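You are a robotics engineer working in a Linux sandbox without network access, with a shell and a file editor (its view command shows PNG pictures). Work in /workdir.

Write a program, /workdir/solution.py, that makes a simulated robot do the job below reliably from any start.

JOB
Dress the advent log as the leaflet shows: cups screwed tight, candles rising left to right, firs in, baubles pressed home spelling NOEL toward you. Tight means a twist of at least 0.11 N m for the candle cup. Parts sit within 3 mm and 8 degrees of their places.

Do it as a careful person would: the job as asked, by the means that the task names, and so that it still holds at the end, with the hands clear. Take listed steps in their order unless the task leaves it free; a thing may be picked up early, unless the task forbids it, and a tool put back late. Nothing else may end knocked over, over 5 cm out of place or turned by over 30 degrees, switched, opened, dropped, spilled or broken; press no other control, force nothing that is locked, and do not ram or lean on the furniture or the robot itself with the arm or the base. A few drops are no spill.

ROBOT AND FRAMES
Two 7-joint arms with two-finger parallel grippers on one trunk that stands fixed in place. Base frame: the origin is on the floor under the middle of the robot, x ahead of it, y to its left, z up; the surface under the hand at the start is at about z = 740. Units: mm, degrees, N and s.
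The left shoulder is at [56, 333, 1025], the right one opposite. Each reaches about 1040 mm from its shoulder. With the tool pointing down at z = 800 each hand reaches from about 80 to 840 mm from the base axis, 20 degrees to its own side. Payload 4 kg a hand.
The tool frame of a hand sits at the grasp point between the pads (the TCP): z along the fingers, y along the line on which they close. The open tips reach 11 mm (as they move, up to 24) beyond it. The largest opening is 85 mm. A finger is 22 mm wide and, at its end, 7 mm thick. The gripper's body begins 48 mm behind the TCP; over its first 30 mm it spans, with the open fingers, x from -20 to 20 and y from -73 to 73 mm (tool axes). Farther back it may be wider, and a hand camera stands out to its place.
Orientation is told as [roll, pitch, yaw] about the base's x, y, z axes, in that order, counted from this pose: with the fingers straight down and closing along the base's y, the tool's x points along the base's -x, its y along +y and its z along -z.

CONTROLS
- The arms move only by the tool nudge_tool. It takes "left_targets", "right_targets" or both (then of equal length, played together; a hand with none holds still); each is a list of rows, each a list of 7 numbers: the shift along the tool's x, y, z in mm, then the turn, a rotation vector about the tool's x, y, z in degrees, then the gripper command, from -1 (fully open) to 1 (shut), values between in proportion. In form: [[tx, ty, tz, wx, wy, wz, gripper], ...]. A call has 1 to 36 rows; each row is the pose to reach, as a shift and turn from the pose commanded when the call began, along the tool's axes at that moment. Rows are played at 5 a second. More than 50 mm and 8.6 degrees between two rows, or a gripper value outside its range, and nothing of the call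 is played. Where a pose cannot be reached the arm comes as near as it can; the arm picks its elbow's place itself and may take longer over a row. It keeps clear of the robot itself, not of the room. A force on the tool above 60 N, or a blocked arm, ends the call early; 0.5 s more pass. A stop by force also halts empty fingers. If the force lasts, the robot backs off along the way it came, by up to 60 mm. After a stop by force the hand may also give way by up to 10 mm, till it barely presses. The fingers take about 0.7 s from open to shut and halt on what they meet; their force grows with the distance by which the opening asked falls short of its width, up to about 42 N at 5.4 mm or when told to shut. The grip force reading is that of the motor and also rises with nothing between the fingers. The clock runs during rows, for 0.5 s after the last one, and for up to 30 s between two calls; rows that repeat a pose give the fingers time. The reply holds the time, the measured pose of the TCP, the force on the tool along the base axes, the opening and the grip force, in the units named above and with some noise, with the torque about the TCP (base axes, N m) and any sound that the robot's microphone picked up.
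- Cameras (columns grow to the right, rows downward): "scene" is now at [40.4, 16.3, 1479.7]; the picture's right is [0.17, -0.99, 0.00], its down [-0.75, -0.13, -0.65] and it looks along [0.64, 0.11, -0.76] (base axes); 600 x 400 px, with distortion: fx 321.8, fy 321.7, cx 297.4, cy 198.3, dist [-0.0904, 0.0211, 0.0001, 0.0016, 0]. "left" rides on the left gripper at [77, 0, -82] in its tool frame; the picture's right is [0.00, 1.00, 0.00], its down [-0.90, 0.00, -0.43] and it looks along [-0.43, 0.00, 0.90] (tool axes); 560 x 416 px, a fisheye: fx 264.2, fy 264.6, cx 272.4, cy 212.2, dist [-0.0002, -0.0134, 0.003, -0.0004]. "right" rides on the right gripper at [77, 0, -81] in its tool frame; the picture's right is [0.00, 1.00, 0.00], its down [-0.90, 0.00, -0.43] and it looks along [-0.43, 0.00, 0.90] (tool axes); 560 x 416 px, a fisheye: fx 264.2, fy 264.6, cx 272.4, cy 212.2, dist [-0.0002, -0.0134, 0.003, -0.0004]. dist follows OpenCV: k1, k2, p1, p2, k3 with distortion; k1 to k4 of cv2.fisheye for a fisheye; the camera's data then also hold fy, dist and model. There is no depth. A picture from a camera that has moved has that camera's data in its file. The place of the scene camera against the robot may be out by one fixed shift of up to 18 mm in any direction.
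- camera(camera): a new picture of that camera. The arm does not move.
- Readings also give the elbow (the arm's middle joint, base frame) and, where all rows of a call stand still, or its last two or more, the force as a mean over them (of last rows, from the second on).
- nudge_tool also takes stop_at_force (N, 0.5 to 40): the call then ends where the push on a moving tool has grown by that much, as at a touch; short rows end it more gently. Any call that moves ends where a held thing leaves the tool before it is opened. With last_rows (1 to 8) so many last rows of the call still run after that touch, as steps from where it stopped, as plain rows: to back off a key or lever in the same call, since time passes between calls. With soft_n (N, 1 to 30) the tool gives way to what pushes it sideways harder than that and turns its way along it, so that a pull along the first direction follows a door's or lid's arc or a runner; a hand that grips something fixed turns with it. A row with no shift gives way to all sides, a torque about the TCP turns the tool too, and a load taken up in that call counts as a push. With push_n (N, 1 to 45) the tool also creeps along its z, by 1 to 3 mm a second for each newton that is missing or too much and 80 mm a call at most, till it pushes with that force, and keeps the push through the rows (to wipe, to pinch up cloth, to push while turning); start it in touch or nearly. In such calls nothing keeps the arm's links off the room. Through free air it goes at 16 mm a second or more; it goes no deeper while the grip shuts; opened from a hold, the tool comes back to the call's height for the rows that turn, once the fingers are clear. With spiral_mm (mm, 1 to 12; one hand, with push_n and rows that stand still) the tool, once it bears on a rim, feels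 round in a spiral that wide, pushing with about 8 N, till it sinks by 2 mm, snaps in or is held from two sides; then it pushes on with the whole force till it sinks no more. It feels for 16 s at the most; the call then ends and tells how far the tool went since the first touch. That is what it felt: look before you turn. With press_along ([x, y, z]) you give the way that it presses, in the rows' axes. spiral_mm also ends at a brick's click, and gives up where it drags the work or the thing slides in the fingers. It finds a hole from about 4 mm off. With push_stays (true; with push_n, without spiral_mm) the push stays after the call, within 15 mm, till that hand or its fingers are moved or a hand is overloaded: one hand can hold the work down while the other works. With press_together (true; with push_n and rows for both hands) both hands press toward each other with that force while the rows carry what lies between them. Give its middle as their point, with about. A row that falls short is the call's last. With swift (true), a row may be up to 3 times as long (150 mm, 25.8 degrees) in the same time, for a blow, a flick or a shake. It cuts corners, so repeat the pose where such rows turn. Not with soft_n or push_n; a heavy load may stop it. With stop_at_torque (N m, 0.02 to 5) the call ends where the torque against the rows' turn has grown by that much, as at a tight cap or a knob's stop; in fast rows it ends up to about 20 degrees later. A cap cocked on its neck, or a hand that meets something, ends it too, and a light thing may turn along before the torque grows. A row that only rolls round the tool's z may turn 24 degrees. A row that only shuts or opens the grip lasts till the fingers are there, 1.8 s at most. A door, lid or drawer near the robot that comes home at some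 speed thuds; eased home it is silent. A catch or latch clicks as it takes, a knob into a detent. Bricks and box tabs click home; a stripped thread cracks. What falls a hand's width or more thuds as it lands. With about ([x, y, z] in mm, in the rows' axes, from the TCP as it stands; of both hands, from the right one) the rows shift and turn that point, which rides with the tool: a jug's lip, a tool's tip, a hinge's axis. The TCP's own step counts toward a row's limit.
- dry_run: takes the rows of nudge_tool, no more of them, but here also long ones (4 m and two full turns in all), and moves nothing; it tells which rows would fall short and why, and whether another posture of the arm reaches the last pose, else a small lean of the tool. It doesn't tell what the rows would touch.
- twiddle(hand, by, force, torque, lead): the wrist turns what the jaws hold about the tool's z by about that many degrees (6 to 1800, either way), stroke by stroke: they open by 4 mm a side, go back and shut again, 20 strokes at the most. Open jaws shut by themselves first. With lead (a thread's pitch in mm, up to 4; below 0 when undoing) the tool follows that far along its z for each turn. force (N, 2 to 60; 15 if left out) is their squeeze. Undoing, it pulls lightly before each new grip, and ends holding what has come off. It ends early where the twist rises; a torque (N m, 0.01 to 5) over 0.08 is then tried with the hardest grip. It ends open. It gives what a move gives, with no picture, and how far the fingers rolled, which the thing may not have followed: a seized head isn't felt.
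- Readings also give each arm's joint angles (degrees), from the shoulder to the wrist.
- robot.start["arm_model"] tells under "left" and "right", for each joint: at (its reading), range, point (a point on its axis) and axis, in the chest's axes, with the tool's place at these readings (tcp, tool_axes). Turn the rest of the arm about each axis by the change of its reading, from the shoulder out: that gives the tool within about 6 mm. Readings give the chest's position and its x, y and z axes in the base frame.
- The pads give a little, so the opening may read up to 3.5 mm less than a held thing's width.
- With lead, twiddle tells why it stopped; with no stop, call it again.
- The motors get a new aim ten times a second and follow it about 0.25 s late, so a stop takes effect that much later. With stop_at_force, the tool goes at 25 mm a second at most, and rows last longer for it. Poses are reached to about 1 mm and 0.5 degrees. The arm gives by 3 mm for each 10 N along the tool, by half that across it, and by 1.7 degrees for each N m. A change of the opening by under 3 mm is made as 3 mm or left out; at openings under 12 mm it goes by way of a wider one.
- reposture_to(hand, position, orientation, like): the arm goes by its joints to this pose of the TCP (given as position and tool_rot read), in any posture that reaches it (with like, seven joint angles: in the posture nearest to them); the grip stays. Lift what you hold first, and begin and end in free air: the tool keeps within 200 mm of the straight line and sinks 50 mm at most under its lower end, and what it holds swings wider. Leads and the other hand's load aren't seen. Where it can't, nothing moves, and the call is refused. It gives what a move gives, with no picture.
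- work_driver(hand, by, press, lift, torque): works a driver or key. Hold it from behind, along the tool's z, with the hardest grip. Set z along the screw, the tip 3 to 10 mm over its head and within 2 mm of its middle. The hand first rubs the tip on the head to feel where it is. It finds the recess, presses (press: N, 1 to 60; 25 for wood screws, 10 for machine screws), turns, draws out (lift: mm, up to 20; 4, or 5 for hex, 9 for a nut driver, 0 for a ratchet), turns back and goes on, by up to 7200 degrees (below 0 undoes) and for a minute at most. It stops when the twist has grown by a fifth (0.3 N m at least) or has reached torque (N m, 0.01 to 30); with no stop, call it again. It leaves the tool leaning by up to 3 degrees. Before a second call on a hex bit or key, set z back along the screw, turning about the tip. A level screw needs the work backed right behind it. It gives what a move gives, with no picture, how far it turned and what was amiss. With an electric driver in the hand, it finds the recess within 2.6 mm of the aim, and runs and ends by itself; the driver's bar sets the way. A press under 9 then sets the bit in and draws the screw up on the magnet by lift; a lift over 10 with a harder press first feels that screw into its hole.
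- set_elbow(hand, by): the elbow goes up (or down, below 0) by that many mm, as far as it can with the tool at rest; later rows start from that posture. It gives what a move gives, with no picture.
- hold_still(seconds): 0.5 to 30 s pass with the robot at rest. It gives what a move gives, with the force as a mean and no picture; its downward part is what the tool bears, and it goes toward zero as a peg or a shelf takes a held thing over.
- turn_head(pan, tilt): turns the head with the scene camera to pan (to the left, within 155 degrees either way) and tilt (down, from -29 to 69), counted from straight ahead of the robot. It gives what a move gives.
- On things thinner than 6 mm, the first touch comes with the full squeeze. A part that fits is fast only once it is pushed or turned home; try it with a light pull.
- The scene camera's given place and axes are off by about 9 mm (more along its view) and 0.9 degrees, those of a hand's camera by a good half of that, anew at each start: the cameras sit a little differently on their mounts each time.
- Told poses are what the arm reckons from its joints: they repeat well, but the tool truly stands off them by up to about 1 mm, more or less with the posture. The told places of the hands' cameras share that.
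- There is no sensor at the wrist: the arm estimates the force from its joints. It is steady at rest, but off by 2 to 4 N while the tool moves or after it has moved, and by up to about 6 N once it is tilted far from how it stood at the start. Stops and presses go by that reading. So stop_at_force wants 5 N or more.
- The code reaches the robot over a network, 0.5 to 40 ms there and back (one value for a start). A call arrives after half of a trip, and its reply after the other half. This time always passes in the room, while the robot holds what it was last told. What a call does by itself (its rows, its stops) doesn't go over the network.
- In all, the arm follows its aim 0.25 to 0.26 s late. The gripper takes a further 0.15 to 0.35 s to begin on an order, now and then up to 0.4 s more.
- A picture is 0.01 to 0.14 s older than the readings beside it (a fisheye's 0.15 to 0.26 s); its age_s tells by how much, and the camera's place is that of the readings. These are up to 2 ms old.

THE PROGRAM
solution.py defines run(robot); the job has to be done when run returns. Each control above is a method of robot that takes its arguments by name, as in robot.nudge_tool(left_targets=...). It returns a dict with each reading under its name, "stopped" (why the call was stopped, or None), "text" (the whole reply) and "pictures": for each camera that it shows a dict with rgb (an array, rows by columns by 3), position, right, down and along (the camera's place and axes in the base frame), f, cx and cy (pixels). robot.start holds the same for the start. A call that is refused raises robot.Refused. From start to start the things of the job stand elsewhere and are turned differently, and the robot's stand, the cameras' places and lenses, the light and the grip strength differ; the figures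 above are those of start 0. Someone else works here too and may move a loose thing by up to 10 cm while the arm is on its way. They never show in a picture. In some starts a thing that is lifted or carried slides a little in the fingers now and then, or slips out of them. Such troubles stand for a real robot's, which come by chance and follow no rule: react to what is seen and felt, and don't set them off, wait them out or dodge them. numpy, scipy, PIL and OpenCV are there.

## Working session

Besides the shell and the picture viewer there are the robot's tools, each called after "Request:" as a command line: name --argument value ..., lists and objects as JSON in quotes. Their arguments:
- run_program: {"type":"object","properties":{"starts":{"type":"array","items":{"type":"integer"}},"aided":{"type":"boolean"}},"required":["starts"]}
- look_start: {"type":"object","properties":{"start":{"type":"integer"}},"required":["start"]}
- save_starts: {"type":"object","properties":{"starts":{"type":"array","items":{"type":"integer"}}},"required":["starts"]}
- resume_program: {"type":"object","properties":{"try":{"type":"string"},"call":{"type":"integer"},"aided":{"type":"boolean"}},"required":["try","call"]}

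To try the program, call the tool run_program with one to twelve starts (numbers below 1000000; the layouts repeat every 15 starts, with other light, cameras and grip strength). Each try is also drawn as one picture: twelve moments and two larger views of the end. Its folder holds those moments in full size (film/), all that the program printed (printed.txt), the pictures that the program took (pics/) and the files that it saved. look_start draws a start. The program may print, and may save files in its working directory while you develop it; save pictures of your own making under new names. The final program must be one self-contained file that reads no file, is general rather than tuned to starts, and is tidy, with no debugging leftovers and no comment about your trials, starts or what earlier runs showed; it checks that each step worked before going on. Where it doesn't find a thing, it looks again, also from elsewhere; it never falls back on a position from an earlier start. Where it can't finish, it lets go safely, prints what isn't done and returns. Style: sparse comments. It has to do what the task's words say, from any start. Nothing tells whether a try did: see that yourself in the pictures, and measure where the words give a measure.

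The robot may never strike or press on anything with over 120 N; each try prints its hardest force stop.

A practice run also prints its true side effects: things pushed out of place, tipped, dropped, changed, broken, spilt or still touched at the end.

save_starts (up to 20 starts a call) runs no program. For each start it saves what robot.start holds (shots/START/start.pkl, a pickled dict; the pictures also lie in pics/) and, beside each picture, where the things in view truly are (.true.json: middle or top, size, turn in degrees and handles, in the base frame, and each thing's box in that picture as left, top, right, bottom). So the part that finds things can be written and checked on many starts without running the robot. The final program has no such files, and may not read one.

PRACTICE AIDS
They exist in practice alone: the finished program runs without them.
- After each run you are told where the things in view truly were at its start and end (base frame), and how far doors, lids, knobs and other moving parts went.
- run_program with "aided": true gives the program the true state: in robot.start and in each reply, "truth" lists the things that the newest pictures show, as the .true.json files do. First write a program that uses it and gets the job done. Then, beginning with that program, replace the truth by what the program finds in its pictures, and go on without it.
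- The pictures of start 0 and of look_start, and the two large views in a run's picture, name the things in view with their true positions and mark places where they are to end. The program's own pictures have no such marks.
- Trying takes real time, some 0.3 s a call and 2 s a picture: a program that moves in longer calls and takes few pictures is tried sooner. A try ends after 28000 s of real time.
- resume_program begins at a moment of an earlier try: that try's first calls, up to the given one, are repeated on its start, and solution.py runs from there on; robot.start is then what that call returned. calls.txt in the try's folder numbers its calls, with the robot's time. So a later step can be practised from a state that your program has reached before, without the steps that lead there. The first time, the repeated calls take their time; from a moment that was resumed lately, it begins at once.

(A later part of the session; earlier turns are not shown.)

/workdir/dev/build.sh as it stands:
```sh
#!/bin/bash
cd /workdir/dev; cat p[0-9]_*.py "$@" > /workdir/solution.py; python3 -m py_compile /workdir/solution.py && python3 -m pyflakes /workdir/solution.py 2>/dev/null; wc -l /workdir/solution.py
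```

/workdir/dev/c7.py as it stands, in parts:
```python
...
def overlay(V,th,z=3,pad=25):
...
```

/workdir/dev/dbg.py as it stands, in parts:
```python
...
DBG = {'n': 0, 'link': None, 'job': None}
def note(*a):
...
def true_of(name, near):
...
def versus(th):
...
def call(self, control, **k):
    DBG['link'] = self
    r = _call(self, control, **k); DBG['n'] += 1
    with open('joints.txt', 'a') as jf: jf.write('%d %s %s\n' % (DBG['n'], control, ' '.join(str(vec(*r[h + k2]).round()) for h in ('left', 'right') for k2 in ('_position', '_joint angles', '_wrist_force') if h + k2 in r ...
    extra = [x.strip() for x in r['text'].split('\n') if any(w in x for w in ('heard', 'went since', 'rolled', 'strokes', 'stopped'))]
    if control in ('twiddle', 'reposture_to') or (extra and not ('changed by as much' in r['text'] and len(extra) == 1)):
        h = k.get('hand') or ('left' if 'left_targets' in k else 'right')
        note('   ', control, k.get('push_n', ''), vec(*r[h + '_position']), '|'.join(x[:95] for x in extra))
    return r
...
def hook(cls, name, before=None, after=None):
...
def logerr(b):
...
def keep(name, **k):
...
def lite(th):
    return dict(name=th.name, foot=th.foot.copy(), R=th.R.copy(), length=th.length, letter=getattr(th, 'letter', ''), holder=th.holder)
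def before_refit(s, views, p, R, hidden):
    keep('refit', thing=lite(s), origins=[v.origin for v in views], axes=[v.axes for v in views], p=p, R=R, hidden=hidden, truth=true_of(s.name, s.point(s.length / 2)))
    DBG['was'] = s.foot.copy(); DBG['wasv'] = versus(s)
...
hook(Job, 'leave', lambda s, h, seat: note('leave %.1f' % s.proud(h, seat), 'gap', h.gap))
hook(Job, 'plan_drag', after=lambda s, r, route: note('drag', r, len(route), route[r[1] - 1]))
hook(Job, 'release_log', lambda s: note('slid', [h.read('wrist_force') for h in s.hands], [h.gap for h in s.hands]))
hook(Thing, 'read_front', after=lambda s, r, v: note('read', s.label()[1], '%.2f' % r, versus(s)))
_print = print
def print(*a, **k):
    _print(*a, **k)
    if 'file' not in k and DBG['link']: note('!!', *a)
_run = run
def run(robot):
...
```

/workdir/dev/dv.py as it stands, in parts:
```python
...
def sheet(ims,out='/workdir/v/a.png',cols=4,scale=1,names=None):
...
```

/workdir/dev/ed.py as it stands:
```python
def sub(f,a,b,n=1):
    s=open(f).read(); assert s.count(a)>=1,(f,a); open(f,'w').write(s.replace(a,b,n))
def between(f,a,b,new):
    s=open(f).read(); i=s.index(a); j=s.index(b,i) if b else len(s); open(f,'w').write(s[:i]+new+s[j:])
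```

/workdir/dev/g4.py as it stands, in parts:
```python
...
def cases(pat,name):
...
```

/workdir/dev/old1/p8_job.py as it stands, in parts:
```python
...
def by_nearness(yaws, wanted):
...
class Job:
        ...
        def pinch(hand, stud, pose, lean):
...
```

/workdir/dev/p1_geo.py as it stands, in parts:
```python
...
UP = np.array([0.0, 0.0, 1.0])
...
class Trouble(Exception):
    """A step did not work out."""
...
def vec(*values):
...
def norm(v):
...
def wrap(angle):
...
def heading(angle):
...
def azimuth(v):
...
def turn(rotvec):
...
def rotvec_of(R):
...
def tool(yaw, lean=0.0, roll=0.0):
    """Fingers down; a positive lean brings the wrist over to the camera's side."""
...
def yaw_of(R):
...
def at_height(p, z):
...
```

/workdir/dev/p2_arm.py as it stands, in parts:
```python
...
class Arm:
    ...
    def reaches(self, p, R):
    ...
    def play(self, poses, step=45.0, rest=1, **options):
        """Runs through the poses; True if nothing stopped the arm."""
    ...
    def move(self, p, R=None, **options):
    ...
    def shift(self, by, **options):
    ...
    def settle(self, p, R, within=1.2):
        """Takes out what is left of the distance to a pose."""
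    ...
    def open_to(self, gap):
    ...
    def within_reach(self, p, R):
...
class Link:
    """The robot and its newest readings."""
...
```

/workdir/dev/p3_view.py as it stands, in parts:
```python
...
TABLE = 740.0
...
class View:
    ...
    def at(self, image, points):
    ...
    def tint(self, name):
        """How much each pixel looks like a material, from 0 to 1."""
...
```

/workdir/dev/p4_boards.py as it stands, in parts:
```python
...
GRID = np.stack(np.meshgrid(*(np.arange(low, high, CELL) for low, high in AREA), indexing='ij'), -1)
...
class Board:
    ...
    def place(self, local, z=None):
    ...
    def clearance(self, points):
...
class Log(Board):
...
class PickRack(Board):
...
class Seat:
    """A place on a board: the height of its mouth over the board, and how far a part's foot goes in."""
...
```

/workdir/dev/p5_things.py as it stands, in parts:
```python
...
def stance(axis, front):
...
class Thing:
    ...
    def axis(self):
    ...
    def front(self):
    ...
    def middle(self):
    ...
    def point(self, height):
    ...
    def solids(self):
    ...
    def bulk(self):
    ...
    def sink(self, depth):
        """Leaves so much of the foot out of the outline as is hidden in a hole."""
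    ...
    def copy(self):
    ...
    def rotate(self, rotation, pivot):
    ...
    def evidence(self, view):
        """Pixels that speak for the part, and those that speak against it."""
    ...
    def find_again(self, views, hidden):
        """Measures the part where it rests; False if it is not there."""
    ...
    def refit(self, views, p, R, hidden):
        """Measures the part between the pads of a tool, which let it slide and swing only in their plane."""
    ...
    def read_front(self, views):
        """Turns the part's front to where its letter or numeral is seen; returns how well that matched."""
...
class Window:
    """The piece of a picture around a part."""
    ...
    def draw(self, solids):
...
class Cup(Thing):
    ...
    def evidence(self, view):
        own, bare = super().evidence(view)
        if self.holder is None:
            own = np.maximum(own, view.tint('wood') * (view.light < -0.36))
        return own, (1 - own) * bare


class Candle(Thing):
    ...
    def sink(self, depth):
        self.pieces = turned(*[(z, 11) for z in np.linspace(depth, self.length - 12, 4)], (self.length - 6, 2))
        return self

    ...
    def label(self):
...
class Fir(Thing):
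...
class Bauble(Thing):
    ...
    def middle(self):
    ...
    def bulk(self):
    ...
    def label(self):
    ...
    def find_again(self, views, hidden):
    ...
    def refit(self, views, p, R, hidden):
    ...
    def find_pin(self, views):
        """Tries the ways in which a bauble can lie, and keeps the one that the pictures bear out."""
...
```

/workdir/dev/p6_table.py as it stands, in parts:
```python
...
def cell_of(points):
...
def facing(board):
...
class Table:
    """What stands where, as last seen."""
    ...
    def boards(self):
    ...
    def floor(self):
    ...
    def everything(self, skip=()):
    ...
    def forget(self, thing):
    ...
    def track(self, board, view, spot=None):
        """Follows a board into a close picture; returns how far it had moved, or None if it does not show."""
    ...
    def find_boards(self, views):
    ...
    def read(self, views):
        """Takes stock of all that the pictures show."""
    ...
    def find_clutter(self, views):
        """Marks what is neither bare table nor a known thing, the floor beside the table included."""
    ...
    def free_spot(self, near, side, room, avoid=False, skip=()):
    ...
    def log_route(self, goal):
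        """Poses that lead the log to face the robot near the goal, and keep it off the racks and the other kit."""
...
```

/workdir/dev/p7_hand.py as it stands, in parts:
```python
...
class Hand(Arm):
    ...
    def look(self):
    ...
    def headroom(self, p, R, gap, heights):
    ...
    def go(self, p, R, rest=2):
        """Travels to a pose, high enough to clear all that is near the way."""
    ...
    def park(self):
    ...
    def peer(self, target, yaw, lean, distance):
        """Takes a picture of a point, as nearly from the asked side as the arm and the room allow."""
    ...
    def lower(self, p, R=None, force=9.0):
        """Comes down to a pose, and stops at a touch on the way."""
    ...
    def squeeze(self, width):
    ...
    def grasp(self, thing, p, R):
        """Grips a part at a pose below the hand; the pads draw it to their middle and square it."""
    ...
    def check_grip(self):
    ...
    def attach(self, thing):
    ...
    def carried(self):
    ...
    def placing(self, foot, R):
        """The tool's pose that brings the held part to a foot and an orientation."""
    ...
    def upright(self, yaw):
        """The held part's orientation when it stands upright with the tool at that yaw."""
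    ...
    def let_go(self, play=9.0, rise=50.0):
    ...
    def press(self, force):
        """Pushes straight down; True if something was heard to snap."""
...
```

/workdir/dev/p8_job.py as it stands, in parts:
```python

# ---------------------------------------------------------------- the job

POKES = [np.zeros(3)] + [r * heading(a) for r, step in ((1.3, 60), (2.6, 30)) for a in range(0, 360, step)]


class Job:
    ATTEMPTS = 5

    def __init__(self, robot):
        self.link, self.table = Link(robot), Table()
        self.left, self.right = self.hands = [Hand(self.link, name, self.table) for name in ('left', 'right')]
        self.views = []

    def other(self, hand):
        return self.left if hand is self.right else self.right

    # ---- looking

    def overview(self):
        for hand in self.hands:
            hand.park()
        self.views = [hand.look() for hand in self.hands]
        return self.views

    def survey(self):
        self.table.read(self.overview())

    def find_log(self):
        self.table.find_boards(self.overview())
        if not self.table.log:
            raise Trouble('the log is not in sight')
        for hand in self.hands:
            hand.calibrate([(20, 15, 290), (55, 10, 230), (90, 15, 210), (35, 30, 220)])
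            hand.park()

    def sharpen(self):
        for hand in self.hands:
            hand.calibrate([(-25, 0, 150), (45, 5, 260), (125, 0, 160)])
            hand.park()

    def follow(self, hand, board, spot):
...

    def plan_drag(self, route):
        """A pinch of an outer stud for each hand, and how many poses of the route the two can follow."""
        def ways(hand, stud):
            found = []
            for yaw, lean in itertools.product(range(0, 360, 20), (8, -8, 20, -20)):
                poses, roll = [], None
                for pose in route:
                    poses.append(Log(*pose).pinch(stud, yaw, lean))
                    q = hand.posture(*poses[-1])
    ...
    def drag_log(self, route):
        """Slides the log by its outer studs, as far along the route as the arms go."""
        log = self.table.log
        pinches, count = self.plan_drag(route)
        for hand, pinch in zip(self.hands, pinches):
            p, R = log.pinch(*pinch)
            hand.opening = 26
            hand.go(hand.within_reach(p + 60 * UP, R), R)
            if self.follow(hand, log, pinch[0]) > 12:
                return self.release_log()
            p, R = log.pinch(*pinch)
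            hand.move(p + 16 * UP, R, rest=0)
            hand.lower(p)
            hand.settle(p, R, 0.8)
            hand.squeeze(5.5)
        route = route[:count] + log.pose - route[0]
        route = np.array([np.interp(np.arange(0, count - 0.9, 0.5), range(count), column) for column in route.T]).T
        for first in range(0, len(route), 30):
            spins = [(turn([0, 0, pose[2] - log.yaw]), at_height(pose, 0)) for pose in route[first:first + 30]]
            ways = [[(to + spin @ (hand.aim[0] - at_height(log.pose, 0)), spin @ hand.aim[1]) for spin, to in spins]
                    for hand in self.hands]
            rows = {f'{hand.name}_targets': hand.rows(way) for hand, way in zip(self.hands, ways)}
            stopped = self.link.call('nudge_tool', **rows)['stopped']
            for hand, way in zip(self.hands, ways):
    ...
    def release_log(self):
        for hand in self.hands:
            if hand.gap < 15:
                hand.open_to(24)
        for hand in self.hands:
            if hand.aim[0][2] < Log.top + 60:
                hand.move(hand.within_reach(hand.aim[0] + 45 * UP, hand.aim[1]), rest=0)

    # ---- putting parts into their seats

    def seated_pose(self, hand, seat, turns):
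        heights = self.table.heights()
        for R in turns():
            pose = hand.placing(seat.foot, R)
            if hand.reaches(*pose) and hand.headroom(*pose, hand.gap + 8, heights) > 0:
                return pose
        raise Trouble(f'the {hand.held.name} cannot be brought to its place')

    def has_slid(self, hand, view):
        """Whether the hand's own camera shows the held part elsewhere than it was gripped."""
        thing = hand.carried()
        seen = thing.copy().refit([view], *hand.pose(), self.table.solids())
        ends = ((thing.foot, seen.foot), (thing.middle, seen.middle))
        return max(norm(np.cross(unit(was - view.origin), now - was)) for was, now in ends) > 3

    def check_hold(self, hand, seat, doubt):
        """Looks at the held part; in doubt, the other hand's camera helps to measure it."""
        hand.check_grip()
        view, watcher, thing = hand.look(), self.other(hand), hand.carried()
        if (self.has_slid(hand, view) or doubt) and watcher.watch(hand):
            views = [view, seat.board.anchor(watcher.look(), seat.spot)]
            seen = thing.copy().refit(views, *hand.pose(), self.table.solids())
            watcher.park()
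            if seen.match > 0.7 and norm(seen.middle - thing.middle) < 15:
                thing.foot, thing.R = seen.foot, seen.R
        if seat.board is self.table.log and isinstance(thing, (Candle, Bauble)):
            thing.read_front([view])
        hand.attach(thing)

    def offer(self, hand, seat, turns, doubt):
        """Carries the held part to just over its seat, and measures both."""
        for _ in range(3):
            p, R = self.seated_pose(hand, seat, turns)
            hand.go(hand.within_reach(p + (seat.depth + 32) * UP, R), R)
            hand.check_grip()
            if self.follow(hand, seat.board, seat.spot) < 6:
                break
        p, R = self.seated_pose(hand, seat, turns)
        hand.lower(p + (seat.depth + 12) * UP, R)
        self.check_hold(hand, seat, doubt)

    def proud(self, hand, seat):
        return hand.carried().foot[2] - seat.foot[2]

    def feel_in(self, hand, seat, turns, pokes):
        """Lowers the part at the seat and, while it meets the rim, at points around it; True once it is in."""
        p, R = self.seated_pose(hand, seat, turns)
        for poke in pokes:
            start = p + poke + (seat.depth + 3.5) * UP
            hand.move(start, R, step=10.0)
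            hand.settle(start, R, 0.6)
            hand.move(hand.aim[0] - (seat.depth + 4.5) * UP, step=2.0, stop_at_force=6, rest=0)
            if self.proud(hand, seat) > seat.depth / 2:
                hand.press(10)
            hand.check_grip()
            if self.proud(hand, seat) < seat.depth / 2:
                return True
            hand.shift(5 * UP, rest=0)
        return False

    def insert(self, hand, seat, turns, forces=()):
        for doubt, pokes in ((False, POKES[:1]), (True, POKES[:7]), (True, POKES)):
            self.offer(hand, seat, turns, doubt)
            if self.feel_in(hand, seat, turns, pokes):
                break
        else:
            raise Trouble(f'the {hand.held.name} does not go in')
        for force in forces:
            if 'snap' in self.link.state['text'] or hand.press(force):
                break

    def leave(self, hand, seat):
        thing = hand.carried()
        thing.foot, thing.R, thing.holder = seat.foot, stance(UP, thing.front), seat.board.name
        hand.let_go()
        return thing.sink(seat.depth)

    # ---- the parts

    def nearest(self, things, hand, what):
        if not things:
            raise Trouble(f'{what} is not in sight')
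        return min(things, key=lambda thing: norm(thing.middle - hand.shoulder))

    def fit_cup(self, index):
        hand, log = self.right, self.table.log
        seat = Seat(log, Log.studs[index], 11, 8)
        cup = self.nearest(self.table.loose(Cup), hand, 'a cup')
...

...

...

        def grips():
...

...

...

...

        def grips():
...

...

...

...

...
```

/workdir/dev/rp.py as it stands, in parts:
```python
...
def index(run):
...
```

```bash
cd /workdir/dev; sed -i "s/, 'twist' in reply\['text'\]/, 'torque asked' in reply['text']/; s/and whether the twist rose/and whether the torque was reached/" /tmp/e.py; PYTHONPATH=. python3 /tmp/e.py; python3 - <<'EOF'
s=open('/workdir/dev/old2/p8_job.py').read()
drag=s[s.index("    def plan_drag(self, route):"):s.index("    # ---- putting parts into their seats")]
drag=drag.replace("if self.follow(hand, log, pinch[0]) > 12:","if self.follow(hand, hand.look(), log, pinch[0]) > 12:")
drag=drag.replace('''            hand.lower(p)
            hand.settle(p, R, 0.8)
            hand.squeeze(5.5)
''','''            hand.close_on(p, R, 5.5)
''')
head='''

# ---------------------------------------------------------------- the job

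# Where to try for a hole: x is the way in which a part can have slid between the pads.
POKES = [np.zeros(3), *(1.3 * heading(np.arange(0.0, 360.0, 60.0))),
         *(vec(side * far, 0, 0) for far in (2.6, 4.0, 5.5) for side in (1, -1)),
         *(2.6 * heading(a) for a in range(0, 360, 30) if a % 180)]


class Job:
    ATTEMPTS = 6

    def __init__(self, robot):
        self.link, self.table = Link(robot), Table()
        self.left, self.right = self.hands = [Hand(self.link, name, self.table) for name in ('left', 'right')]
        self.views, self.mishap = [], None

    def other(self, hand):
        return self.left if hand is self.right else self.right

    def use(self, hand):
        self.other(hand).park()
        return hand

    def hand_for(self, thing):
        return self.right if isinstance(thing, (Cup, Candle)) else self.left

    def hand_near(self, thing):
        """The hand whose job a part is, unless the part lies too far over on the other side."""
        hand = self.hand_for(thing)
        over = hand.side * thing.middle[1] < 0 and not hand.reaches(thing.middle + 60 * UP, tool(-hand.side * 100))
        return self.other(hand) if over else hand

    # ---- looking

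    def overview(self):
        for hand in self.hands:
            hand.park()
        self.views = [hand.look() for hand in self.hands]
        return self.views

    def survey(self):
        self.table.read(self.overview())

    def find_log(self):
        self.table.find_boards(self.overview())
        for views in self.vantages(vec(600, 0, TABLE)):
            self.table.find_boards(self.views + views)
            if self.table.log:
                return self.calibrate([(20, 15, 290), (55, 10, 230), (90, 15, 210), (35, 30, 220)])
        raise Trouble('the log is not in sight')

    def calibrate(self, angles):
        for hand in self.hands:
            self.use(hand).calibrate(angles)

    def follow(self, hand, view, board, spot):
        """Looks for a board in a hand's picture; returns how far a spot of it had moved."""
        before = board.place(spot)
        if self.table.track(board, view, spot) is None:
            self.table.find_boards([view, self.other(hand).look()])
            self.table.track(board, view, spot)
        return norm(board.place(spot) - before)

    def measure(self, thing, views):
        if not thing.find_again(views, self.table.solids([thing])):
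            raise Trouble(f'the {thing.name} is no longer where it was seen')

    def vantages(self, near):
        """The pictures of the survey, then closer ones of one region of the table after the other."""
        yield self.views
        regions = [vec(x, y, TABLE) for x in (400, 660) for y in (-340, -110, 110, 340)]
        for spot in sorted(regions, key=lambda spot: norm(spot - near)):
            hand = self.use(self.left if spot[1] > 0 else self.right)
            yield [hand.peer(spot, -hand.side * 50, -5, 300)]

    def find(self, model):
        """A loose part like the model, and close pictures of it; after a mishap, the part nearest to that."""
        table, tried = self.table, []
        near = self.hand_for(model).shoulder if self.mishap is None else self.mishap
        for views in self.vantages(near):
            guesses = table.like(model)
            if self.mishap is not None or not guesses:
                guesses = guesses + table.strays(views, model)
            for thing in sorted(guesses, key=lambda thing: norm(thing.middle - near))[:5]:
                if all(norm((thing.middle - old)[:2]) > 25 for old in tried):
                    tried.append(thing.middle)
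                    table.forget(thing)
                    table.things.append(thing)
                    with contextlib.suppress(Trouble):
                        return thing, self.study(thing)
                    table.forget(thing)
        raise Trouble(f'no {model.name} for this place is in sight')

    def study(self, thing):
        """Measures a loose part from close by, however it lies; returns the pictures that it took."""
        hand, table = self.use(self.hand_near(thing)), self.table
        if thing.holder:
            aside = 40 * isinstance(thing, Candle)
            views = [hand.peer(thing.point(thing.length - 30), azimuth(thing.front) + 180 - aside, 20, 185)]
            if thing.holder == PickRack.name:
                table.track(table.pick_rack, views[0])
            if thing.find_again(views, table.solids([thing])):
                return views
            thing.sink(0).holder = None
        views = [hand.peer(thing.middle, -hand.side * 40, -18, 170)]
        if isinstance(thing, Bauble):
            self.measure(thing, views)
            thing.find_pin(views + self.views)
        else:
            self.examine(hand, thing, views)
        table.find_clutter(self.views + views)
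        return views

    def examine(self, hand, thing, views):
        """Works out how a stray cup, candle or fir lies, from a picture from above and two from the sides."""
        hidden = self.table.solids([thing])
        centre = thing.centre_in(views, thing.point(10), hidden)
        views += [hand.peer(centre + 15 * UP, -hand.side * yaw, 22, 190) for yaw in (100, 25, -45)]
        if not thing.search(views, thing.centre_in(views, centre, hidden), hidden):
            raise Trouble(f'that is no {thing.name}')
        thing.rest_on(self.table.floor()[cell_of(thing.middle)])
        if isinstance(thing, Candle):
            thing.R = stance(thing.axis, vec(-0.1, 0, 1))
        if isinstance(thing, Cup):
            if thing.axis @ (hand.shoulder - thing.middle) * (1 if thing.tilt > 20 < 180 - thing.tilt else 0) < 0:
                thing.flip()
            elif thing.tilt > 160:
                thing.flip()
            end = views[0] if thing.standing else hand.peer(thing.middle, azimuth(thing.axis) + 180, 30, 160)
            if not thing.find_again([end], hidden) or not thing.hollow(end):
                thing.flip()

    # ---- gripping

    def first_clear(self, hand, thing, poses, give=0.0, opening=None):
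        """The first of the poses that the hand reaches, and can come down to without touching anything else."""
        heights, poses = self.table.heights([thing]), hand.within_arm(poses, give)
        for margin in (5, 3, 1):
            grown = ndimage.maximum_filter(heights, margin)
            for p, R in poses:
                if hand.headroom(p, R, opening or thing.span(p, R) + thing.SPARE, grown) > 1.2:
                    return p, R
        return None

    def pick(self, hand, thing, grips, views):
        """Hovers over a part, measures it again from there, and lifts it by the first good one of its grips."""
        for _ in range(3):
            grip = self.first_clear(self.use(hand), thing, grips(), thing.GIVE)
            if grip is None:
                raise Trouble(f'the {thing.name} cannot be gripped where it is')
            p, R = grip
            hand.opening = thing.span(p, R) + thing.SPARE
            hand.go(hand.within_reach(p + 62 * UP, R), R)
            if thing.span(p, R) != Fir.width:
                self.measure(thing, [hand.look(), *views])
            alike = [(q, S) for q, S in hand.within_arm(grips(), thing.GIVE)
                     if norm(rotvec_of(R.T @ S)) < 9 and norm(q - p) < 12]
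            grip = self.first_clear(hand, thing, alike)
            if grip:
                p, R = grip
                hand.move(hand.within_reach(p + 36 * UP, R), R, rest=0)
                hand.grasp(thing, p, R)
                if not hand.shift(26 * UP, step=9.0, rest=0):
                    raise Trouble(f'the {thing.name} did not come up')
                return
        raise Trouble(f'the {thing.name} does not stay where it was seen')

    def take(self, thing, views):
        """Picks a part up so that it can be set upright, and returns the hand; if it lies badly it is laid anew."""
        for _ in range(4):
            hand = self.hand_near(thing) if isinstance(thing, Fir) else self.hand_for(thing)
            if self.first_clear(hand, thing, thing.grips(), thing.GIVE):
                self.pick(hand, thing, thing.grips, views)
                return hand
            self.set_aside(thing, views)
            views = self.study(thing)
        raise Trouble(f'the {thing.name} cannot be laid so that it can be taken')

    def set_aside(self, thing, views, avoid=False):
        hand = self.hand_near(thing)
        if not self.first_clear(hand, thing, thing.loose_grips(), thing.GIVE):
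            hand = self.other(hand)
        self.pick(hand, thing, thing.loose_grips, views)
        self.put_down(hand, avoid)

    def put_down(self, hand, avoid=False):
        """Sets the held part on a free place, if it lies with its top outward; the other hand's goes to the middle."""
        thing, rest, owner = hand.carried(), hand.resting(), self.hand_for(hand.held)
        spot = self.table.free_spot(vec(425, hand.side * 335) if hand is owner else vec(370, 0), 65, avoid)
        first = yaw_of(hand.aim[1]) if rest[2, 2] > 0.9 else owner.side * 90 - azimuth(rest[:, 2])
        body, foot = ((points - thing.middle) @ thing.R for points in (thing.body(), thing.foot))
        poses = []
        for R in (turn([0, 0, yaw]) @ R for R in (rest, tool(0) @ hand.hold[1]) for yaw in by_nearness(first)):
            poses.append(hand.placing(spot + R @ foot + (2 - (body @ R[2]).min()) * UP, R))
        pose = self.first_clear(hand, thing, poses, opening=hand.gap + 12)
        if pose is None:
            raise Trouble(f'there is no way to put the {thing.name} down')
        p, R = pose
        hand.go(p + 14 * UP, R, rest=0)
        hand.check_grip()
        hand.move(p - 8 * UP, step=2.0, stop_at_force=6, rest=0)
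        thing.holder = None
        self.table.things.append(hand.carried())
        hand.let_go(12)

    def hand_over(self, giver):
        """Passes a fir that is held by its edges to the other hand, which takes it by its faces."""
        taker = self.other(giver)
        upper = -np.sign(giver.hold[1][2, 0])
        for x, slope, yaw in itertools.product((400, 450, 350, 500), (45, 35, 55), (0, 180)):
            tip, foot = turn([taker.side * (slope - 90), 0, 0]), vec(x, -25 * taker.side, 935)
            give = giver.placing(foot, tip @ turn([0, 0, -90 * taker.side * upper]))
            p, R = foot + 72 * tip[:, 2], tip @ tool(yaw)
            if giver.reaches(*give) and taker.reaches(p, R) and taker.reaches(p - 60 * R[:, 2], R):
                break
        else:
            raise Trouble('the fir cannot be passed to the other hand')
        giver.go(*give)
        taker.opening = Fir.width + Fir.SPARE + 6
        taker.go(p - 60 * R[:, 2], R)
        giver.check_grip()
        fir = giver.carried()
        taker.grasp(fir, fir.point(72), R)
        giver.let_go()
        return self.use(taker)

    # ---- the log

    def bring_log(self):
        table = self.table
        for _ in range(8):
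            self.survey()
            between = np.mean([board.pose[1] for board in table.boards[1:]] or [0])
            route = table.log_route(vec(490, np.clip(between, -40, 60)))
            if norm(route[-1, :2] - table.log.pose[:2]) < 30 and abs(wrap(table.log.yaw + 90)) < 3:
                return
            swept = np.min([Log(*pose).clearance(GRID) for pose in route], 0)
            swept = np.minimum(swept, Log(*route[-1]).clearance(GRID) - 14)
            for thing in [t for t in table.things if not t.holder and swept[cell_of(t.body())].min() < 16]:
                doubtful = isinstance(thing, Bauble) or self.mishap is not None
                self.set_aside(thing, self.study(thing) if doubtful else [], swept < 12)
            for hand in self.hands:
                hand.park()
            self.drag_log(route)
        raise Trouble('the log does not come to its place')

'''
tail='''    # ---- putting parts into their seats

    def seated_pose(self, hand, seat, turns):
        heights = self.table.heights()
        for R in turns():
            pose = hand.placing(seat.foot, R)
            if hand.reaches(*pose) and hand.headroom(*pose, hand.gap + 8, heights) > 0:
                return pose
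        raise Trouble(f'the {hand.held.name} cannot be brought to its place')

    def offer(self, hand, seat, turns):
        """Carries the held part to over its seat, and measures where the seat is and how the part is held."""
        for _ in range(3):
            p, R = self.seated_pose(hand, seat, turns)
            hand.go(hand.within_reach(p + (seat.depth + 32) * UP, R), R)
            hand.check_grip()
            view = hand.look()
            if self.follow(hand, view, seat.board, seat.spot) < 6:
                break
        thing, R = hand.carried(), hand.pose()[1]
        alike = [solid for other in self.table.everything() if other.name == thing.name for solid in other.bulk()]
        seen = thing.copy().refit(view, R, alike)
        slid = (seen.foot - thing.foot) @ R[:, 2]
        if 2.5 < abs(slid) < 15:
            thing.foot = thing.foot + slid * R[:, 2]
        if seat.board is self.table.log and isinstance(thing, (Candle, Bauble)):
            seen.foot = thing.foot + ((seen.foot - thing.foot) @ R[:, 1]) * R[:, 1]
            seen.read_front([view])
            thing.R = seen.R
        hand.attach(thing)

    def feel_in(self, hand, seat, turns):
        """Lowers the part at the seat and, while it meets the rim, at points around it; True once it is in."""
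        def entered():
            return hand.carried().foot[2] - seat.foot[2] < 0.4 * seat.depth

        p, R = self.seated_pose(hand, seat, turns)
        hand.lower(p + (seat.depth + 14) * UP, R)
        for poke in POKES:
            start = p + turn([0, 0, yaw_of(R)]) @ poke + (seat.depth + 3.5) * UP
            if hand.move(start, R, step=4.0, stop_at_force=9):
                hand.settle(start, R, 0.6)
            hand.move(at_height(hand.aim[0], p[2] - 8), step=2.0, stop_at_force=6, rest=0)
            if not entered():
                hand.press(10)
            hand.check_grip()
            if entered():
                return True
            hand.shift(5 * UP, rest=0)
        return False

    def insert(self, hand, seat, turns):
        self.offer(hand, seat, turns)
        if not self.feel_in(hand, seat, turns):
            raise Trouble(f'the {hand.held.name} does not go in')

    def leave(self, hand, seat):
        thing = hand.carried()
        thing.foot, thing.R, thing.holder = seat.foot, stance(UP, thing.front), seat.board.name
        hand.let_go()
        return thing.sink(seat.depth)

    def frontward(self):
        """Orientations of a part on the log, from facing the front to facing away."""
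        return [turn([0, 0, aside]) @ facing(self.table.log) for aside in by_nearness(0)]

    def twist(self, hand, thing, angle):
        """Turns a standing part about its axis, by as much of the angle as there is room for."""
        top, opening = thing.point(thing.length - 13), thing.width + 11
        heights = ndimage.maximum_filter(self.table.heights([thing]), 3)
        for sweep, lean in itertools.product((angle, angle / 2, angle / 4), (0, 15)):
            for start in by_nearness(-sweep / 2):
                poses = [(top, tool(yaw, lean)) for yaw in np.linspace(start, start + sweep, 2 + int(abs(sweep) / 8))]
                if all(hand.headroom(*pose, opening, heights) > 2 and hand.reaches(*pose) for pose in poses):
                    hand.opening = opening
                    hand.go(hand.within_reach(top + 45 * UP, poses[0][1]), poses[0][1])
                    hand.close_on(*poses[0], thing.width)
                    hand.play(poses[1:], rest=2)
                    hand.let_go()
                    return thing.rotate(turn([0, 0, sweep]), thing.foot)
        raise Trouble(f'there is no room to turn the {thing.name}')

    def face_on(self, hand, thing, yaw):
        return hand.peer(thing.point(thing.length - 25), yaw + 180, 28, 150)

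    def turn_to_front(self, hand, thing, yaw, within, view):
        """Twists a standing part where it is, till its letter or numeral is seen to face a way."""
        for _ in range(12):
            off = wrap(azimuth(thing.front) - yaw) if thing.read_front([view]) > thing.LEGIBLE else 95.0
            if abs(off) < within:
                return view
            self.twist(hand, thing, -off)
            view = self.face_on(hand, thing, yaw)
            self.measure(thing, [view])
        raise Trouble(f'the front of the {thing.name} is not found')

    # ---- the parts

    def fit_cup(self, seat, index):
        model = Cup(seat.board.place(seat.spot))
        cups = self.table.like(model)
        if cups and self.mishap is None:
            hand = self.take(min(cups, key=lambda cup: norm(cup.middle - self.right.shoulder)), [])
        else:
            hand = self.take(*self.find(model))
        self.insert(hand, seat, lambda: map(hand.upright, by_nearness(-30)))
        p, R = at_height(hand.carried().foot, seat.foot[2] + 27.5), tool(yaw_of(hand.aim[1]))
        hand.held = None
        if hand.off(p, R) > 1.5:
            hand.open_to(44)
            hand.move(p, R)
        self.screw(hand)
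        hand.let_go(4)
        model.foot, model.holder = seat.board.place(seat.spot), seat.board.name
        return model

    def screw(self, hand):
        """Turns a cup down till it is tight; one that binds long before it can be down is started again."""
        total = 0.0
        for _ in range(8):
            turned, tight = hand.twiddle(1440, 0.2)
            total += turned
            if tight and total > 600:
                return
            if tight:
                hand.twiddle(-total - 60, 0.4)
                total = 0.0
            elif total > 3000:
                break
        raise Trouble('the cup does not get tight')

    def fit_candle(self, seat, index):
        hand = self.take(*self.find(Candle(seat.foot, length=Candle.LENGTHS[index])))
        self.insert(hand, seat, self.frontward)
        hand.press(8)
        return self.leave(hand, seat)

    def fit_fir(self, seat, index):
        def turns():
            both = [facing(seat.board), turn([0, 0, 180]) @ facing(seat.board)]
            return sorted(both, key=lambda R: abs(wrap(yaw_of(R @ hand.hold[1].T) - (90 if index else -90))))

        hand = self.take(*self.find(Fir(seat.foot)))
        if hand.width != Fir.width:
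            hand = self.hand_over(hand)
        self.insert(hand, seat, turns)
        hand.press(14)
        return self.leave(hand, seat)

    def stand_in_rack(self, hand):
        """Stands a bauble that was taken lying in a free hole of the rack."""
        table = self.table
        if not table.pick_rack:
            raise Trouble('the rack is not in sight')
        heights = ndimage.maximum_filter(table.heights(), 5)
        seats = [Seat(table.pick_rack, hole, 0, 14) for hole in PickRack.holes]
        free = [seat for seat in seats if all(norm((t.foot - seat.foot)[:2]) > 30 for t in table.things)]
        for yaw, seat in itertools.product(by_nearness(90), free):
            pose = hand.placing(seat.foot, hand.upright(yaw))
            if hand.reaches(*pose) and hand.headroom(*pose, 56, heights) > 5:
                self.insert(hand, seat, lambda: map(hand.upright, by_nearness(yaw)))
                return table.things.append(self.leave(hand, seat))
        raise Trouble('no hole of the rack can be reached')

    def push_home(self, hand, ball):
        """Presses on a bauble with the shut fingertips, harder each time, till it snaps in."""
        poses = [(ball.point(ball.length + 24), tool(yaw)) for yaw in by_nearness(0)]
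        pose = self.first_clear(hand, ball, poses, 8, opening=5)
        if pose is None:
            raise Trouble('there is no room to press the bauble home')
        snaps, hand.opening = self.link.snaps, 0.0
        hand.go(pose[0] + 14 * UP, pose[1])
        hand.shift(-22 * UP, step=2.0, stop_at_force=6, rest=0)
        for force in (25, 36, 45, 45):
            if self.link.snaps == snaps:
                hand.press(force)
        hand.shift(40 * UP, step=14.0)

    def fit_bauble(self, seat, index):
        hand, table = self.left, self.table
        ball, views = self.find(Bauble(seat.foot, 'NOEL'[index]))
        if norm(ball.foot - seat.foot) < 10 and ball.holder:
            self.push_home(hand, ball)
            table.forget(ball)
            return ball
        if not ball.holder:
            self.stand_in_rack(self.take(ball, views))
            views = [self.face_on(hand, ball, 190)]
            self.measure(ball, views)
        self.turn_to_front(hand, ball, 190, 25, views[0])
        self.take(ball, [])
        snaps = self.link.snaps
        self.insert(hand, seat, self.frontward)
        for force in (20, 32):
            if self.link.snaps == snaps:
                hand.press(force)
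        self.leave(hand, seat)
        if self.link.snaps == snaps:
            self.push_home(hand, ball)
        return ball

    def inspect(self, thing, seat):
        """Looks that a part stands in its seat, and turns its letter or numeral to the front."""
        hand, yaw = self.use(self.hand_for(thing)), seat.board.yaw - 90
        for aside in (0, 30, -30):
            view = self.face_on(hand, thing, yaw + aside)
            self.follow(hand, view, seat.board, seat.spot)
            thing.foot = seat.foot
            if thing.find_again([view], self.table.solids([thing])) and norm(thing.foot - seat.foot) < 4.5:
                if not isinstance(thing, Fir):
                    self.turn_to_front(hand, thing, seat.board.yaw - 90, 4.5, view)
                thing.foot = seat.foot
                return
        self.table.forget(thing)
        self.mishap = seat.foot
        raise Trouble(f'the {thing.name} does not stand in its place')

    def dress(self, name, index):
        table = self.table
        seat = table.log.seat(name, index)
        if name == 'candle' and ('cup', index) not in table.fitted:
            raise Trouble('its cup is missing')
        if (name, index) not in table.fitted:
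            self.survey()
            fit = {'cup': self.fit_cup, 'candle': self.fit_candle, 'fir': self.fit_fir, 'bauble': self.fit_bauble}[name]
            thing = fit(seat, index)
            table.fitted[name, index], self.mishap = thing, None
        if name != 'cup':
            self.inspect(table.fitted[name, index], seat)

    # ---- the order of things

    def recover(self):
        """Frees the hands after a mishap; what one of them still holds is set down."""
        for hand in self.hands:
            hand.aim = hand.pose()
            if hand.held or hand.aim[0][2] < 860:
                self.mishap = hand.aim[0]
        for hand in sorted(self.hands, key=lambda hand: bool(hand.held)):
            with contextlib.suppress(Trouble):
                if hand.held:
                    hand.shift(30 * UP, step=10.0, rest=2)
                    hand.check_grip()
                    self.put_down(hand)
                    self.mishap = hand.aim[0]
            with contextlib.suppress(Trouble):
                if hand.held and hand.holds():
                    hand.shift(-300 * UP, step=5.0, stop_at_force=7)
                if hand.gap < 80:
                    hand.let_go(12)
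                hand.held = None
                hand.park()

    def attempt(self, title, step, *arguments):
        for _ in range(self.ATTEMPTS):
            try:
                step(*arguments)
                return True
            except Trouble as trouble:
                print(f'{title}: {trouble}')
                self.recover()
        return False

    def dress_all(self):
        """Goes through the leaflet's steps; returns the titles of those that are not done."""
        lying = {ball.letter for ball in self.table.things if isinstance(ball, Bauble) and not ball.holder}
        steps = [('cup', (0, 1, 2, 3)), ('candle', (3, 2, 1, 0)), ('fir', (1, 0)),
                 ('bauble', sorted(range(4), key=lambda i: 'NOEL'[i] in lying))]
        return [f'{name} {i + 1}' for name, order in steps for i in order
                if not self.attempt(f'{name} {i + 1}', self.dress, name, i)]

    def run(self):
        undone = ['everything']
        if self.attempt('finding the log', self.find_log) and self.attempt('placing the log', self.bring_log):
            self.attempt('looking at the log', self.calibrate, [(-25, 0, 150), (45, 5, 260), (125, 0, 160)])
            self.dress_all()
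            undone = self.dress_all()
        self.attempt('clearing the hands', self.overview)
        print(f'Not done: {", ".join(undone)}' if undone else 'The log is dressed.')


def run(robot):
    Job(robot).run()
'''
open('/workdir/dev/p8_job.py','w').write(head+drag+tail)
EOF
cat > /tmp/e.py <<'EOF'
from ed import *
f='p8_job.py'
between(f,"            if thing.axis @ (hand.shoulder - thing.middle) * (1","            end = views[0]",'''            if thing.axis @ (UP if abs(thing.axis[2]) > 0.5 else hand.shoulder - thing.middle) < 0:
                thing.flip()
''')
sub(f,"from a picture from above and two from the sides","from a picture from above and three from the sides")
sub(f,'''        self.table.find_boards(self.overview())
        for views in self.vantages(vec(600, 0, TABLE)):
            self.table.find_boards(self.views + views)
''','''        self.overview()
        for views in self.vantages(vec(600, 0, TABLE)):
            self.table.find_boards(views)
''')
f='dbg.py'
between(f,"def before_refit","hook(Job, 'plan_drag'",'''def before_refit(s, view, R, hidden):
    keep('refit', thing=lite(s), origins=[view.origin], axes=[view.axes], R=R, hidden=hidden, truth=true_of(s.name, s.point(s.length / 2)))
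    DBG['was'] = s.foot.copy(); DBG['wasv'] = versus(s)
for K in (Thing, Bauble, Fir):
    hook(K, 'refit', before_refit, lambda s, r, v, R, h: note('hold1', DBG['wasv'], '-> tool', (s.foot - DBG['was']) @ R, 'm %.2f' % s.match))
proud = lambda h, seat: h.carried().foot[2] - seat.foot[2]
hook(Job, 'feel_in', lambda s, *a: DBG.update(n0=DBG['n']), lambda s, r, h, seat, *t: note('in' if r else 'NOT IN', '%.1f' % proud(h, seat), (h.carried().foot - seat.foot)[:2], 'calls', DBG['n'] - DBG['n0'], logerr(seat.board)))
hook(Job, 'leave', lambda s, h, seat: note('leave %.1f' % proud(h, seat), 'gap', h.gap))
hook(Job, 'twist', lambda s, h, th, a: note('twist', th.name, round(a)))
hook(Job, 'push_home', lambda s, h, th: note('push home'))
hook(Job, 'hand_over', lambda s, h: note('hand over'))
hook(Job, 'put_down', lambda s, h, *a: note('put down', h.held.name), lambda s, r, h, *a: note('laid', s.table.things[-1].middle, versus(s.table.things[-1])))
hook(Job, 'inspect', after=lambda s, r, th, seat: note('inspected', th.name, versus(th), 'm %.2f' % th.match))
hook(Thing, 'search', lambda s, views, c, hidden: keep('search', thing=lite(s), origins=[v.origin for v in views], axes=[v.axes for v in views], centre=c, hidden=hidden, truth=true_of(s.name, c)), lambda s, r, *a: note('search', s.name, r, s.middle, versus(s), 'm %.2f c %.2f' % (s.match, s.cover)))
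hook(Cup, 'hollow', lambda s, v: keep('hollow', thing=lite(s), origins=[v.origin], axes=[v.axes], truth=true_of(s.name, s.middle)), lambda s, r, v: note('hollow', r, versus(s)))
for K in (Thing, Bauble):
    hook(K, 'find_again', after=lambda s, r, *a: r or note('not found', s.name, s.middle, versus(s), 'm %.2f c %.2f r %.2f' % (s.match, s.cover, s.roundness)))
''')
sub(f,"hook(Thing, 'read_front', after=lambda s, r, v: note('read', s.label()[1], '%.2f' % r, versus(s)))","hook(Thing, 'read_front', after=lambda s, r, v: note('read', s.label()[1], '%.2f' % r, versus(s).split('tilt')[-1]))")
sub(f,"if control in ('twiddle', 'reposture_to') or","if control in ('twiddle', 'set_elbow') or")
sub(f,'''    _print(*a, **k)
    if 'file' not in k and DBG['link']: note('!!', *a)
''','''    if 'file' in k: return _print(*a, **k)
    if DBG['link']: note('!!', *a)
    DBG['said'] = DBG.get('said', 0) + 1
    if DBG['said'] < 5 or str(a[0]).startswith(('Not', 'The', 'CRASH')): _print(str(a[0])[:110], *a[1:])
''')
EOF
PYTHONPATH=. python3 /tmp/e.py; ./build.sh dbg.py; grep -n "opening\b" p5_things.py p6_table.py; grep -n "\.loose(" p*.py
```

```text
2202 /workdir/solution.py
p6_table.py:211:        self.clutter = ndimage.binary_opening((other & ~bare) | ~seen, np.ones((2, 2)))
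```

```bash
cd /workdir/dev; cat > /tmp/e.py <<'EOF'
from ed import *
f='p8_job.py'
sub(f,'''            aside = 40 * isinstance(thing, Candle)
            views = [hand.peer(thing.point(thing.length - 30), azimuth(thing.front) + 180 - aside, 20, 185)]
''','''            yaw = azimuth(thing.front) + (140 if isinstance(thing, Candle) else 190)
            views = [hand.peer(thing.point(thing.length - 28), yaw, 24, 88 + thing.length)]
''')
sub(f,'''            view = self.face_on(hand, thing, yaw + aside)
            self.follow(hand, view, seat.board, seat.spot)
''','''            if aside > 0:
                self.table.find_boards(self.overview())
            view = self.face_on(hand, thing, yaw + aside)
            self.table.track(seat.board, view, seat.spot)
''')
EOF
PYTHONPATH=. python3 /tmp/e.py; ./build.sh dbg.py; cat > h1.py <<'EOF'
from g4 import *
for name in ('bauble','cup','candle'):
  E=[]
  for run,c,d,th,Vs in cases('015',name):
    R=d['R']; t=d['truth']
    if t['tilt']>2: continue
    true=vec(*t['centre'])+UP*(10.5 if name=='bauble' else 0); e0=(th.middle-true)@R
    s=th.copy().refit(Vs[0],R,d['hidden'] if name=='cup' else [])
    row=[*((s.middle-th.middle)@R)[1:],e0[2]]; E.append(row+[row[1]+row[2]])
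    if abs(row[1])>2 or abs(row[2])>2: print(run[-2:],c,th.length,vec(*row),'%.2f'%s.match,end=' ; ')
  print('\n',name,len(E),np.median(E,0),np.std(E,0))
EOF
python3 h1.py
```

```text
2204 /workdir/solution.py
47 657 67.0 [ 0.4 -2.6 -0.3] 0.00 ; 49 620 67.0 [-0.  -3.7  6.2] 0.00 ; 49 672 67.0 [ 0.  -4.2  3.4] 0.00 ; 53 829 67.0 [-0.3 -3.   1.5] 0.00 ; 
 bauble 65 [ 0.  -0.1 -0.3 -0.8] [0.4 1.  1.1 0.9]

 cup 28 [ 0.2 -0.3 -0.  -0.2] [0.3 0.4 0.3 0.5]
45 361 107.0 [-0.3 -7.9  0.4] 1.00 ; 46 328 107.0 [-0.1 -8.2  0. ] 1.00 ; 46 357 92.0 [ 0.1 -7.4 -0.3] 1.00 ; 47 389 107.0 [ 0.3 -7.8  0.3] 1.00 ; 48 311 77.0 [ 0.1 -6.8  0.2] 1.00 ; 48 338 62.0 [ 0.4 -4.5  0.3] 0.99 ; 49 256 107.0 [ 0.  -8.4  0.4] 0.99 ; 49 286 92.0 [ 0.2 -6.2  0. ] 1.00 ; 49 316 77.0 [-0.  -5.8  0.1] 0.99 ; 49 342 62.0 [ 0.1 -4.  -0.1] 0.99 ; 50 330 107.0 [ 0.4 -6.4  0.8] 0.99 ; 50 360 92.0 [-0.  -8.6  0.3] 0.99 ; 50 387 77.0 [ 0.  -6.9  0.9] 1.00 ; 50 417 62.0 [ 0.  -6.5  0.1] 0.99 ; 52 353 92.0 [-0.4 -7.9 -0.1] 1.00 ; 52 381 77.0 [ 0.3 -6.   0. ] 1.00 ; 53 398 107.0 [ 0.6 -8.2  1.1] 1.00 ; 53 458 77.0 [ 0.1 -2.8 -0.4] 1.00 ; 53 484 62.0 [-0.  -4.9  0.2] 0.99 ; 
 candle 19 [ 0.1 -6.8  0.2 -6.4] [0.2 1.6 0.4 1.5]
```

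```bash
cd /workdir/dev; cat > h2.py <<'EOF'
from g4 import *
ims=[]
for run,c,d,th,Vs in list(cases('015_start49','candle')):
    V=Vs[0]; top=th.foot+turned((th.length-30,25),(th.length+25,25))[0]@th.R.T
    ims.append(overlay(V,th,z=4,pad=18)); w=Window(V,th,[top])
    ims.append(cv2.resize(np.dstack([w.own,w.draw(th.solids())*.5,w.bare])[::-1,::-1]*255,ims[-1].shape[1::-1]))
sheet(ims,cols=8,scale=0.9)
EOF
python3 h2.py
```

```text
(no output)
```

View /workdir/v/a.png

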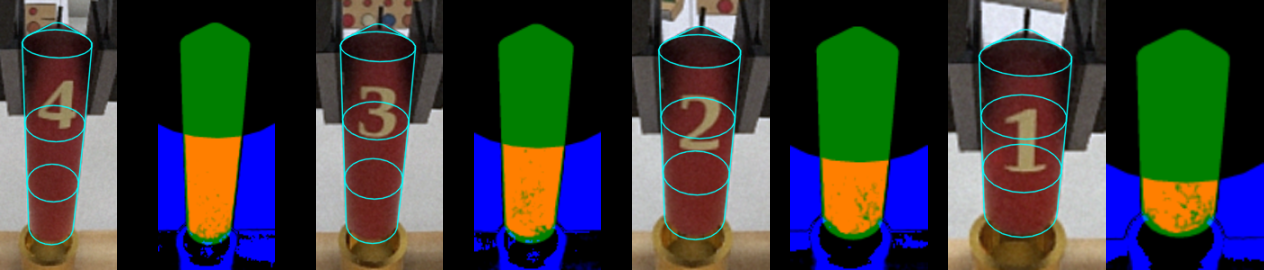

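```bash
cd /workdir/dev; cat > h2.py <<'EOF'
from g4 import *
np.set_printoptions(precision=2)
for run,c,d,th,Vs in list(cases('015','candle'))[::4]:
    V=Vs[0]; pts=np.array([th.point(h)+11*th.front for h in (14,8,5,3,2,1,0,-1,-2,-3,-5)])
    print(run[-2:],'warm',V.at(V.warm,pts),'\n   yel',V.at(V.yellow,pts),'\n   lig',V.at(V.light,pts))
EOF
python3 h2.py
```

```text
45 warm [0.97 0.92 0.88 0.77 0.62 0.46 0.36 0.3  0.29 0.28 0.26] 
   yel [0.22 0.22 0.23 0.42 0.57 0.69 0.79 0.89 0.94 0.95 0.9 ] 
   lig [-1.27 -1.22 -1.18 -1.21 -1.13 -0.99 -0.92 -0.94 -0.98 -0.98 -0.99]
48 warm [1.   0.98 0.93 0.73 0.56 0.44 0.36 0.33 0.33 0.33 0.31] 
   yel [0.16 0.15 0.18 0.48 0.88 1.3  1.34 1.21 1.18 1.16 1.08] 
   lig [-1.24 -1.21 -1.23 -1.24 -1.29 -1.45 -1.38 -1.26 -1.26 -1.26 -1.22]
49 warm [1.13 0.98 0.95 0.81 0.57 0.4  0.33 0.33 0.33 0.32 0.3 ] 
   yel [0.12 0.15 0.24 0.32 0.57 0.87 1.1  1.19 1.06 0.93 0.92] 
   lig [-1.35 -1.21 -1.24 -1.21 -1.12 -1.14 -1.18 -1.27 -1.15 -1.08 -1.08]
50 warm [1.07 1.14 1.11 0.76 0.53 0.39 0.32 0.31 0.31 0.32 0.33] 
   yel [0.04 0.33 0.26 0.48 0.71 0.8  0.88 1.03 1.23 1.33 1.15] 
   lig [-1.19 -1.55 -1.54 -1.41 -1.26 -1.11 -1.06 -1.11 -1.23 -1.28 -1.12]
53 warm [0.96 0.94 0.92 0.78 0.62 0.44 0.34 0.3  0.29 0.28 0.27] 
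   yel [0.19 0.23 0.22 0.41 0.55 0.65 0.77 0.85 0.88 0.89 0.89] 
   lig [-1.21 -1.22 -1.19 -1.2  -1.1  -0.88 -0.89 -0.91 -0.92 -0.93 -0.95]
```

```bash
cd /workdir/dev; cat > /tmp/e.py <<'EOF'
from ed import *
f='p5_things.py'
sub(f,'''        own, bare = super().evidence(view)
        return own, np.maximum(bare, (1 - own) * view.tint('brass') * (view.light > -1))
''','''        own, bare = super().evidence(view)
        own = np.maximum(own, np.clip((view.warm - 0.5) / 0.2, 0, 1))
        return own, (1 - own) * np.maximum(bare, view.tint('brass'))
''')
sub(f,'''        self.pieces = turned(*[(z, 11) for z in np.linspace(depth, self.length - 12, 4)], (self.length - 6, 2))
''','''        shaft = [(z, 11) for z in np.linspace(depth or 4, self.length - 12, 4)]
        self.pieces = turned(*([] if depth else [(0, 9)]), *shaft, (self.length - 6, 2))
''')
EOF
PYTHONPATH=. python3 /tmp/e.py; sed -i 's/for name in (.bauble.,.cup.,.candle.)/for name in ("candle",)/' h1.py; python3 h1.py; ./build.sh dbg.py
```

```text
45 361 107.0 [-0.3  3.4  0.4] 0.99 ; 46 328 107.0 [-0.1  3.8  0. ] 1.00 ; 46 357 92.0 [ 0.   3.2 -0.3] 0.99 ; 47 389 107.0 [0.2 5.1 0.3] 0.99 ; 48 338 62.0 [0.6 2.8 0.3] 0.93 ; 49 342 62.0 [-0.5  3.9 -0.1] 0.94 ; 50 330 107.0 [0.5 2.5 0.8] 0.99 ; 50 387 77.0 [-0.2  2.   0.9] 0.98 ; 52 381 77.0 [0.1 3.3 0. ] 0.98 ; 53 398 107.0 [0.6 3.9 1.1] 0.99 ; 53 458 77.0 [ 0.2  2.2 -0.4] 1.00 ; 53 484 62.0 [-0.4  2.3  0.2] 0.95 ; 
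 candle 19 [-0.1  2.3  0.2  2.9] [0.3 1.2 0.4 1.3]
2206 /workdir/solution.py
```

```bash
cd /workdir/dev; sed -i 's/np.linspace(depth or 4, self.length - 12, 4)/np.linspace(depth or 2, self.length - 12, 4)/; s/\[(0, 9)\]), \*shaft/[(0, 10)]), *shaft/' p5_things.py; python3 h1.py; ./build.sh dbg.py
```

```text
49 256 107.0 [-0.  -3.5  0.4] 0.99 ; 50 330 107.0 [ 0.5 -2.7  0.8] 0.99 ; 50 360 92.0 [ 0.1 -3.8  0.3] 0.99 ; 52 353 92.0 [-0.5 -2.4 -0.1] 0.99 ; 
 candle 19 [-0.2 -0.8  0.2 -0.7] [0.3 1.3 0.4 1.3]
2206 /workdir/solution.py
```

```bash
cd /workdir/dev; sed -i 's/\[(0, 10)\]), \*shaft/[(0, 9.8)]), *shaft/' p5_things.py; ./build.sh dbg.py; cat > ed2.sh <<'EOF'
EOF
rm ed2.sh; python3 - <<'EOF'
import sys; sys.path.insert(0,'/workdir/dev')
import importlib.util
spec=importlib.util.spec_from_file_location('s','/workdir/solution.py'); m=importlib.util.module_from_spec(spec); spec.loader.exec_module(m); print('ok')
EOF
```

```text
2206 /workdir/solution.py
ok
```

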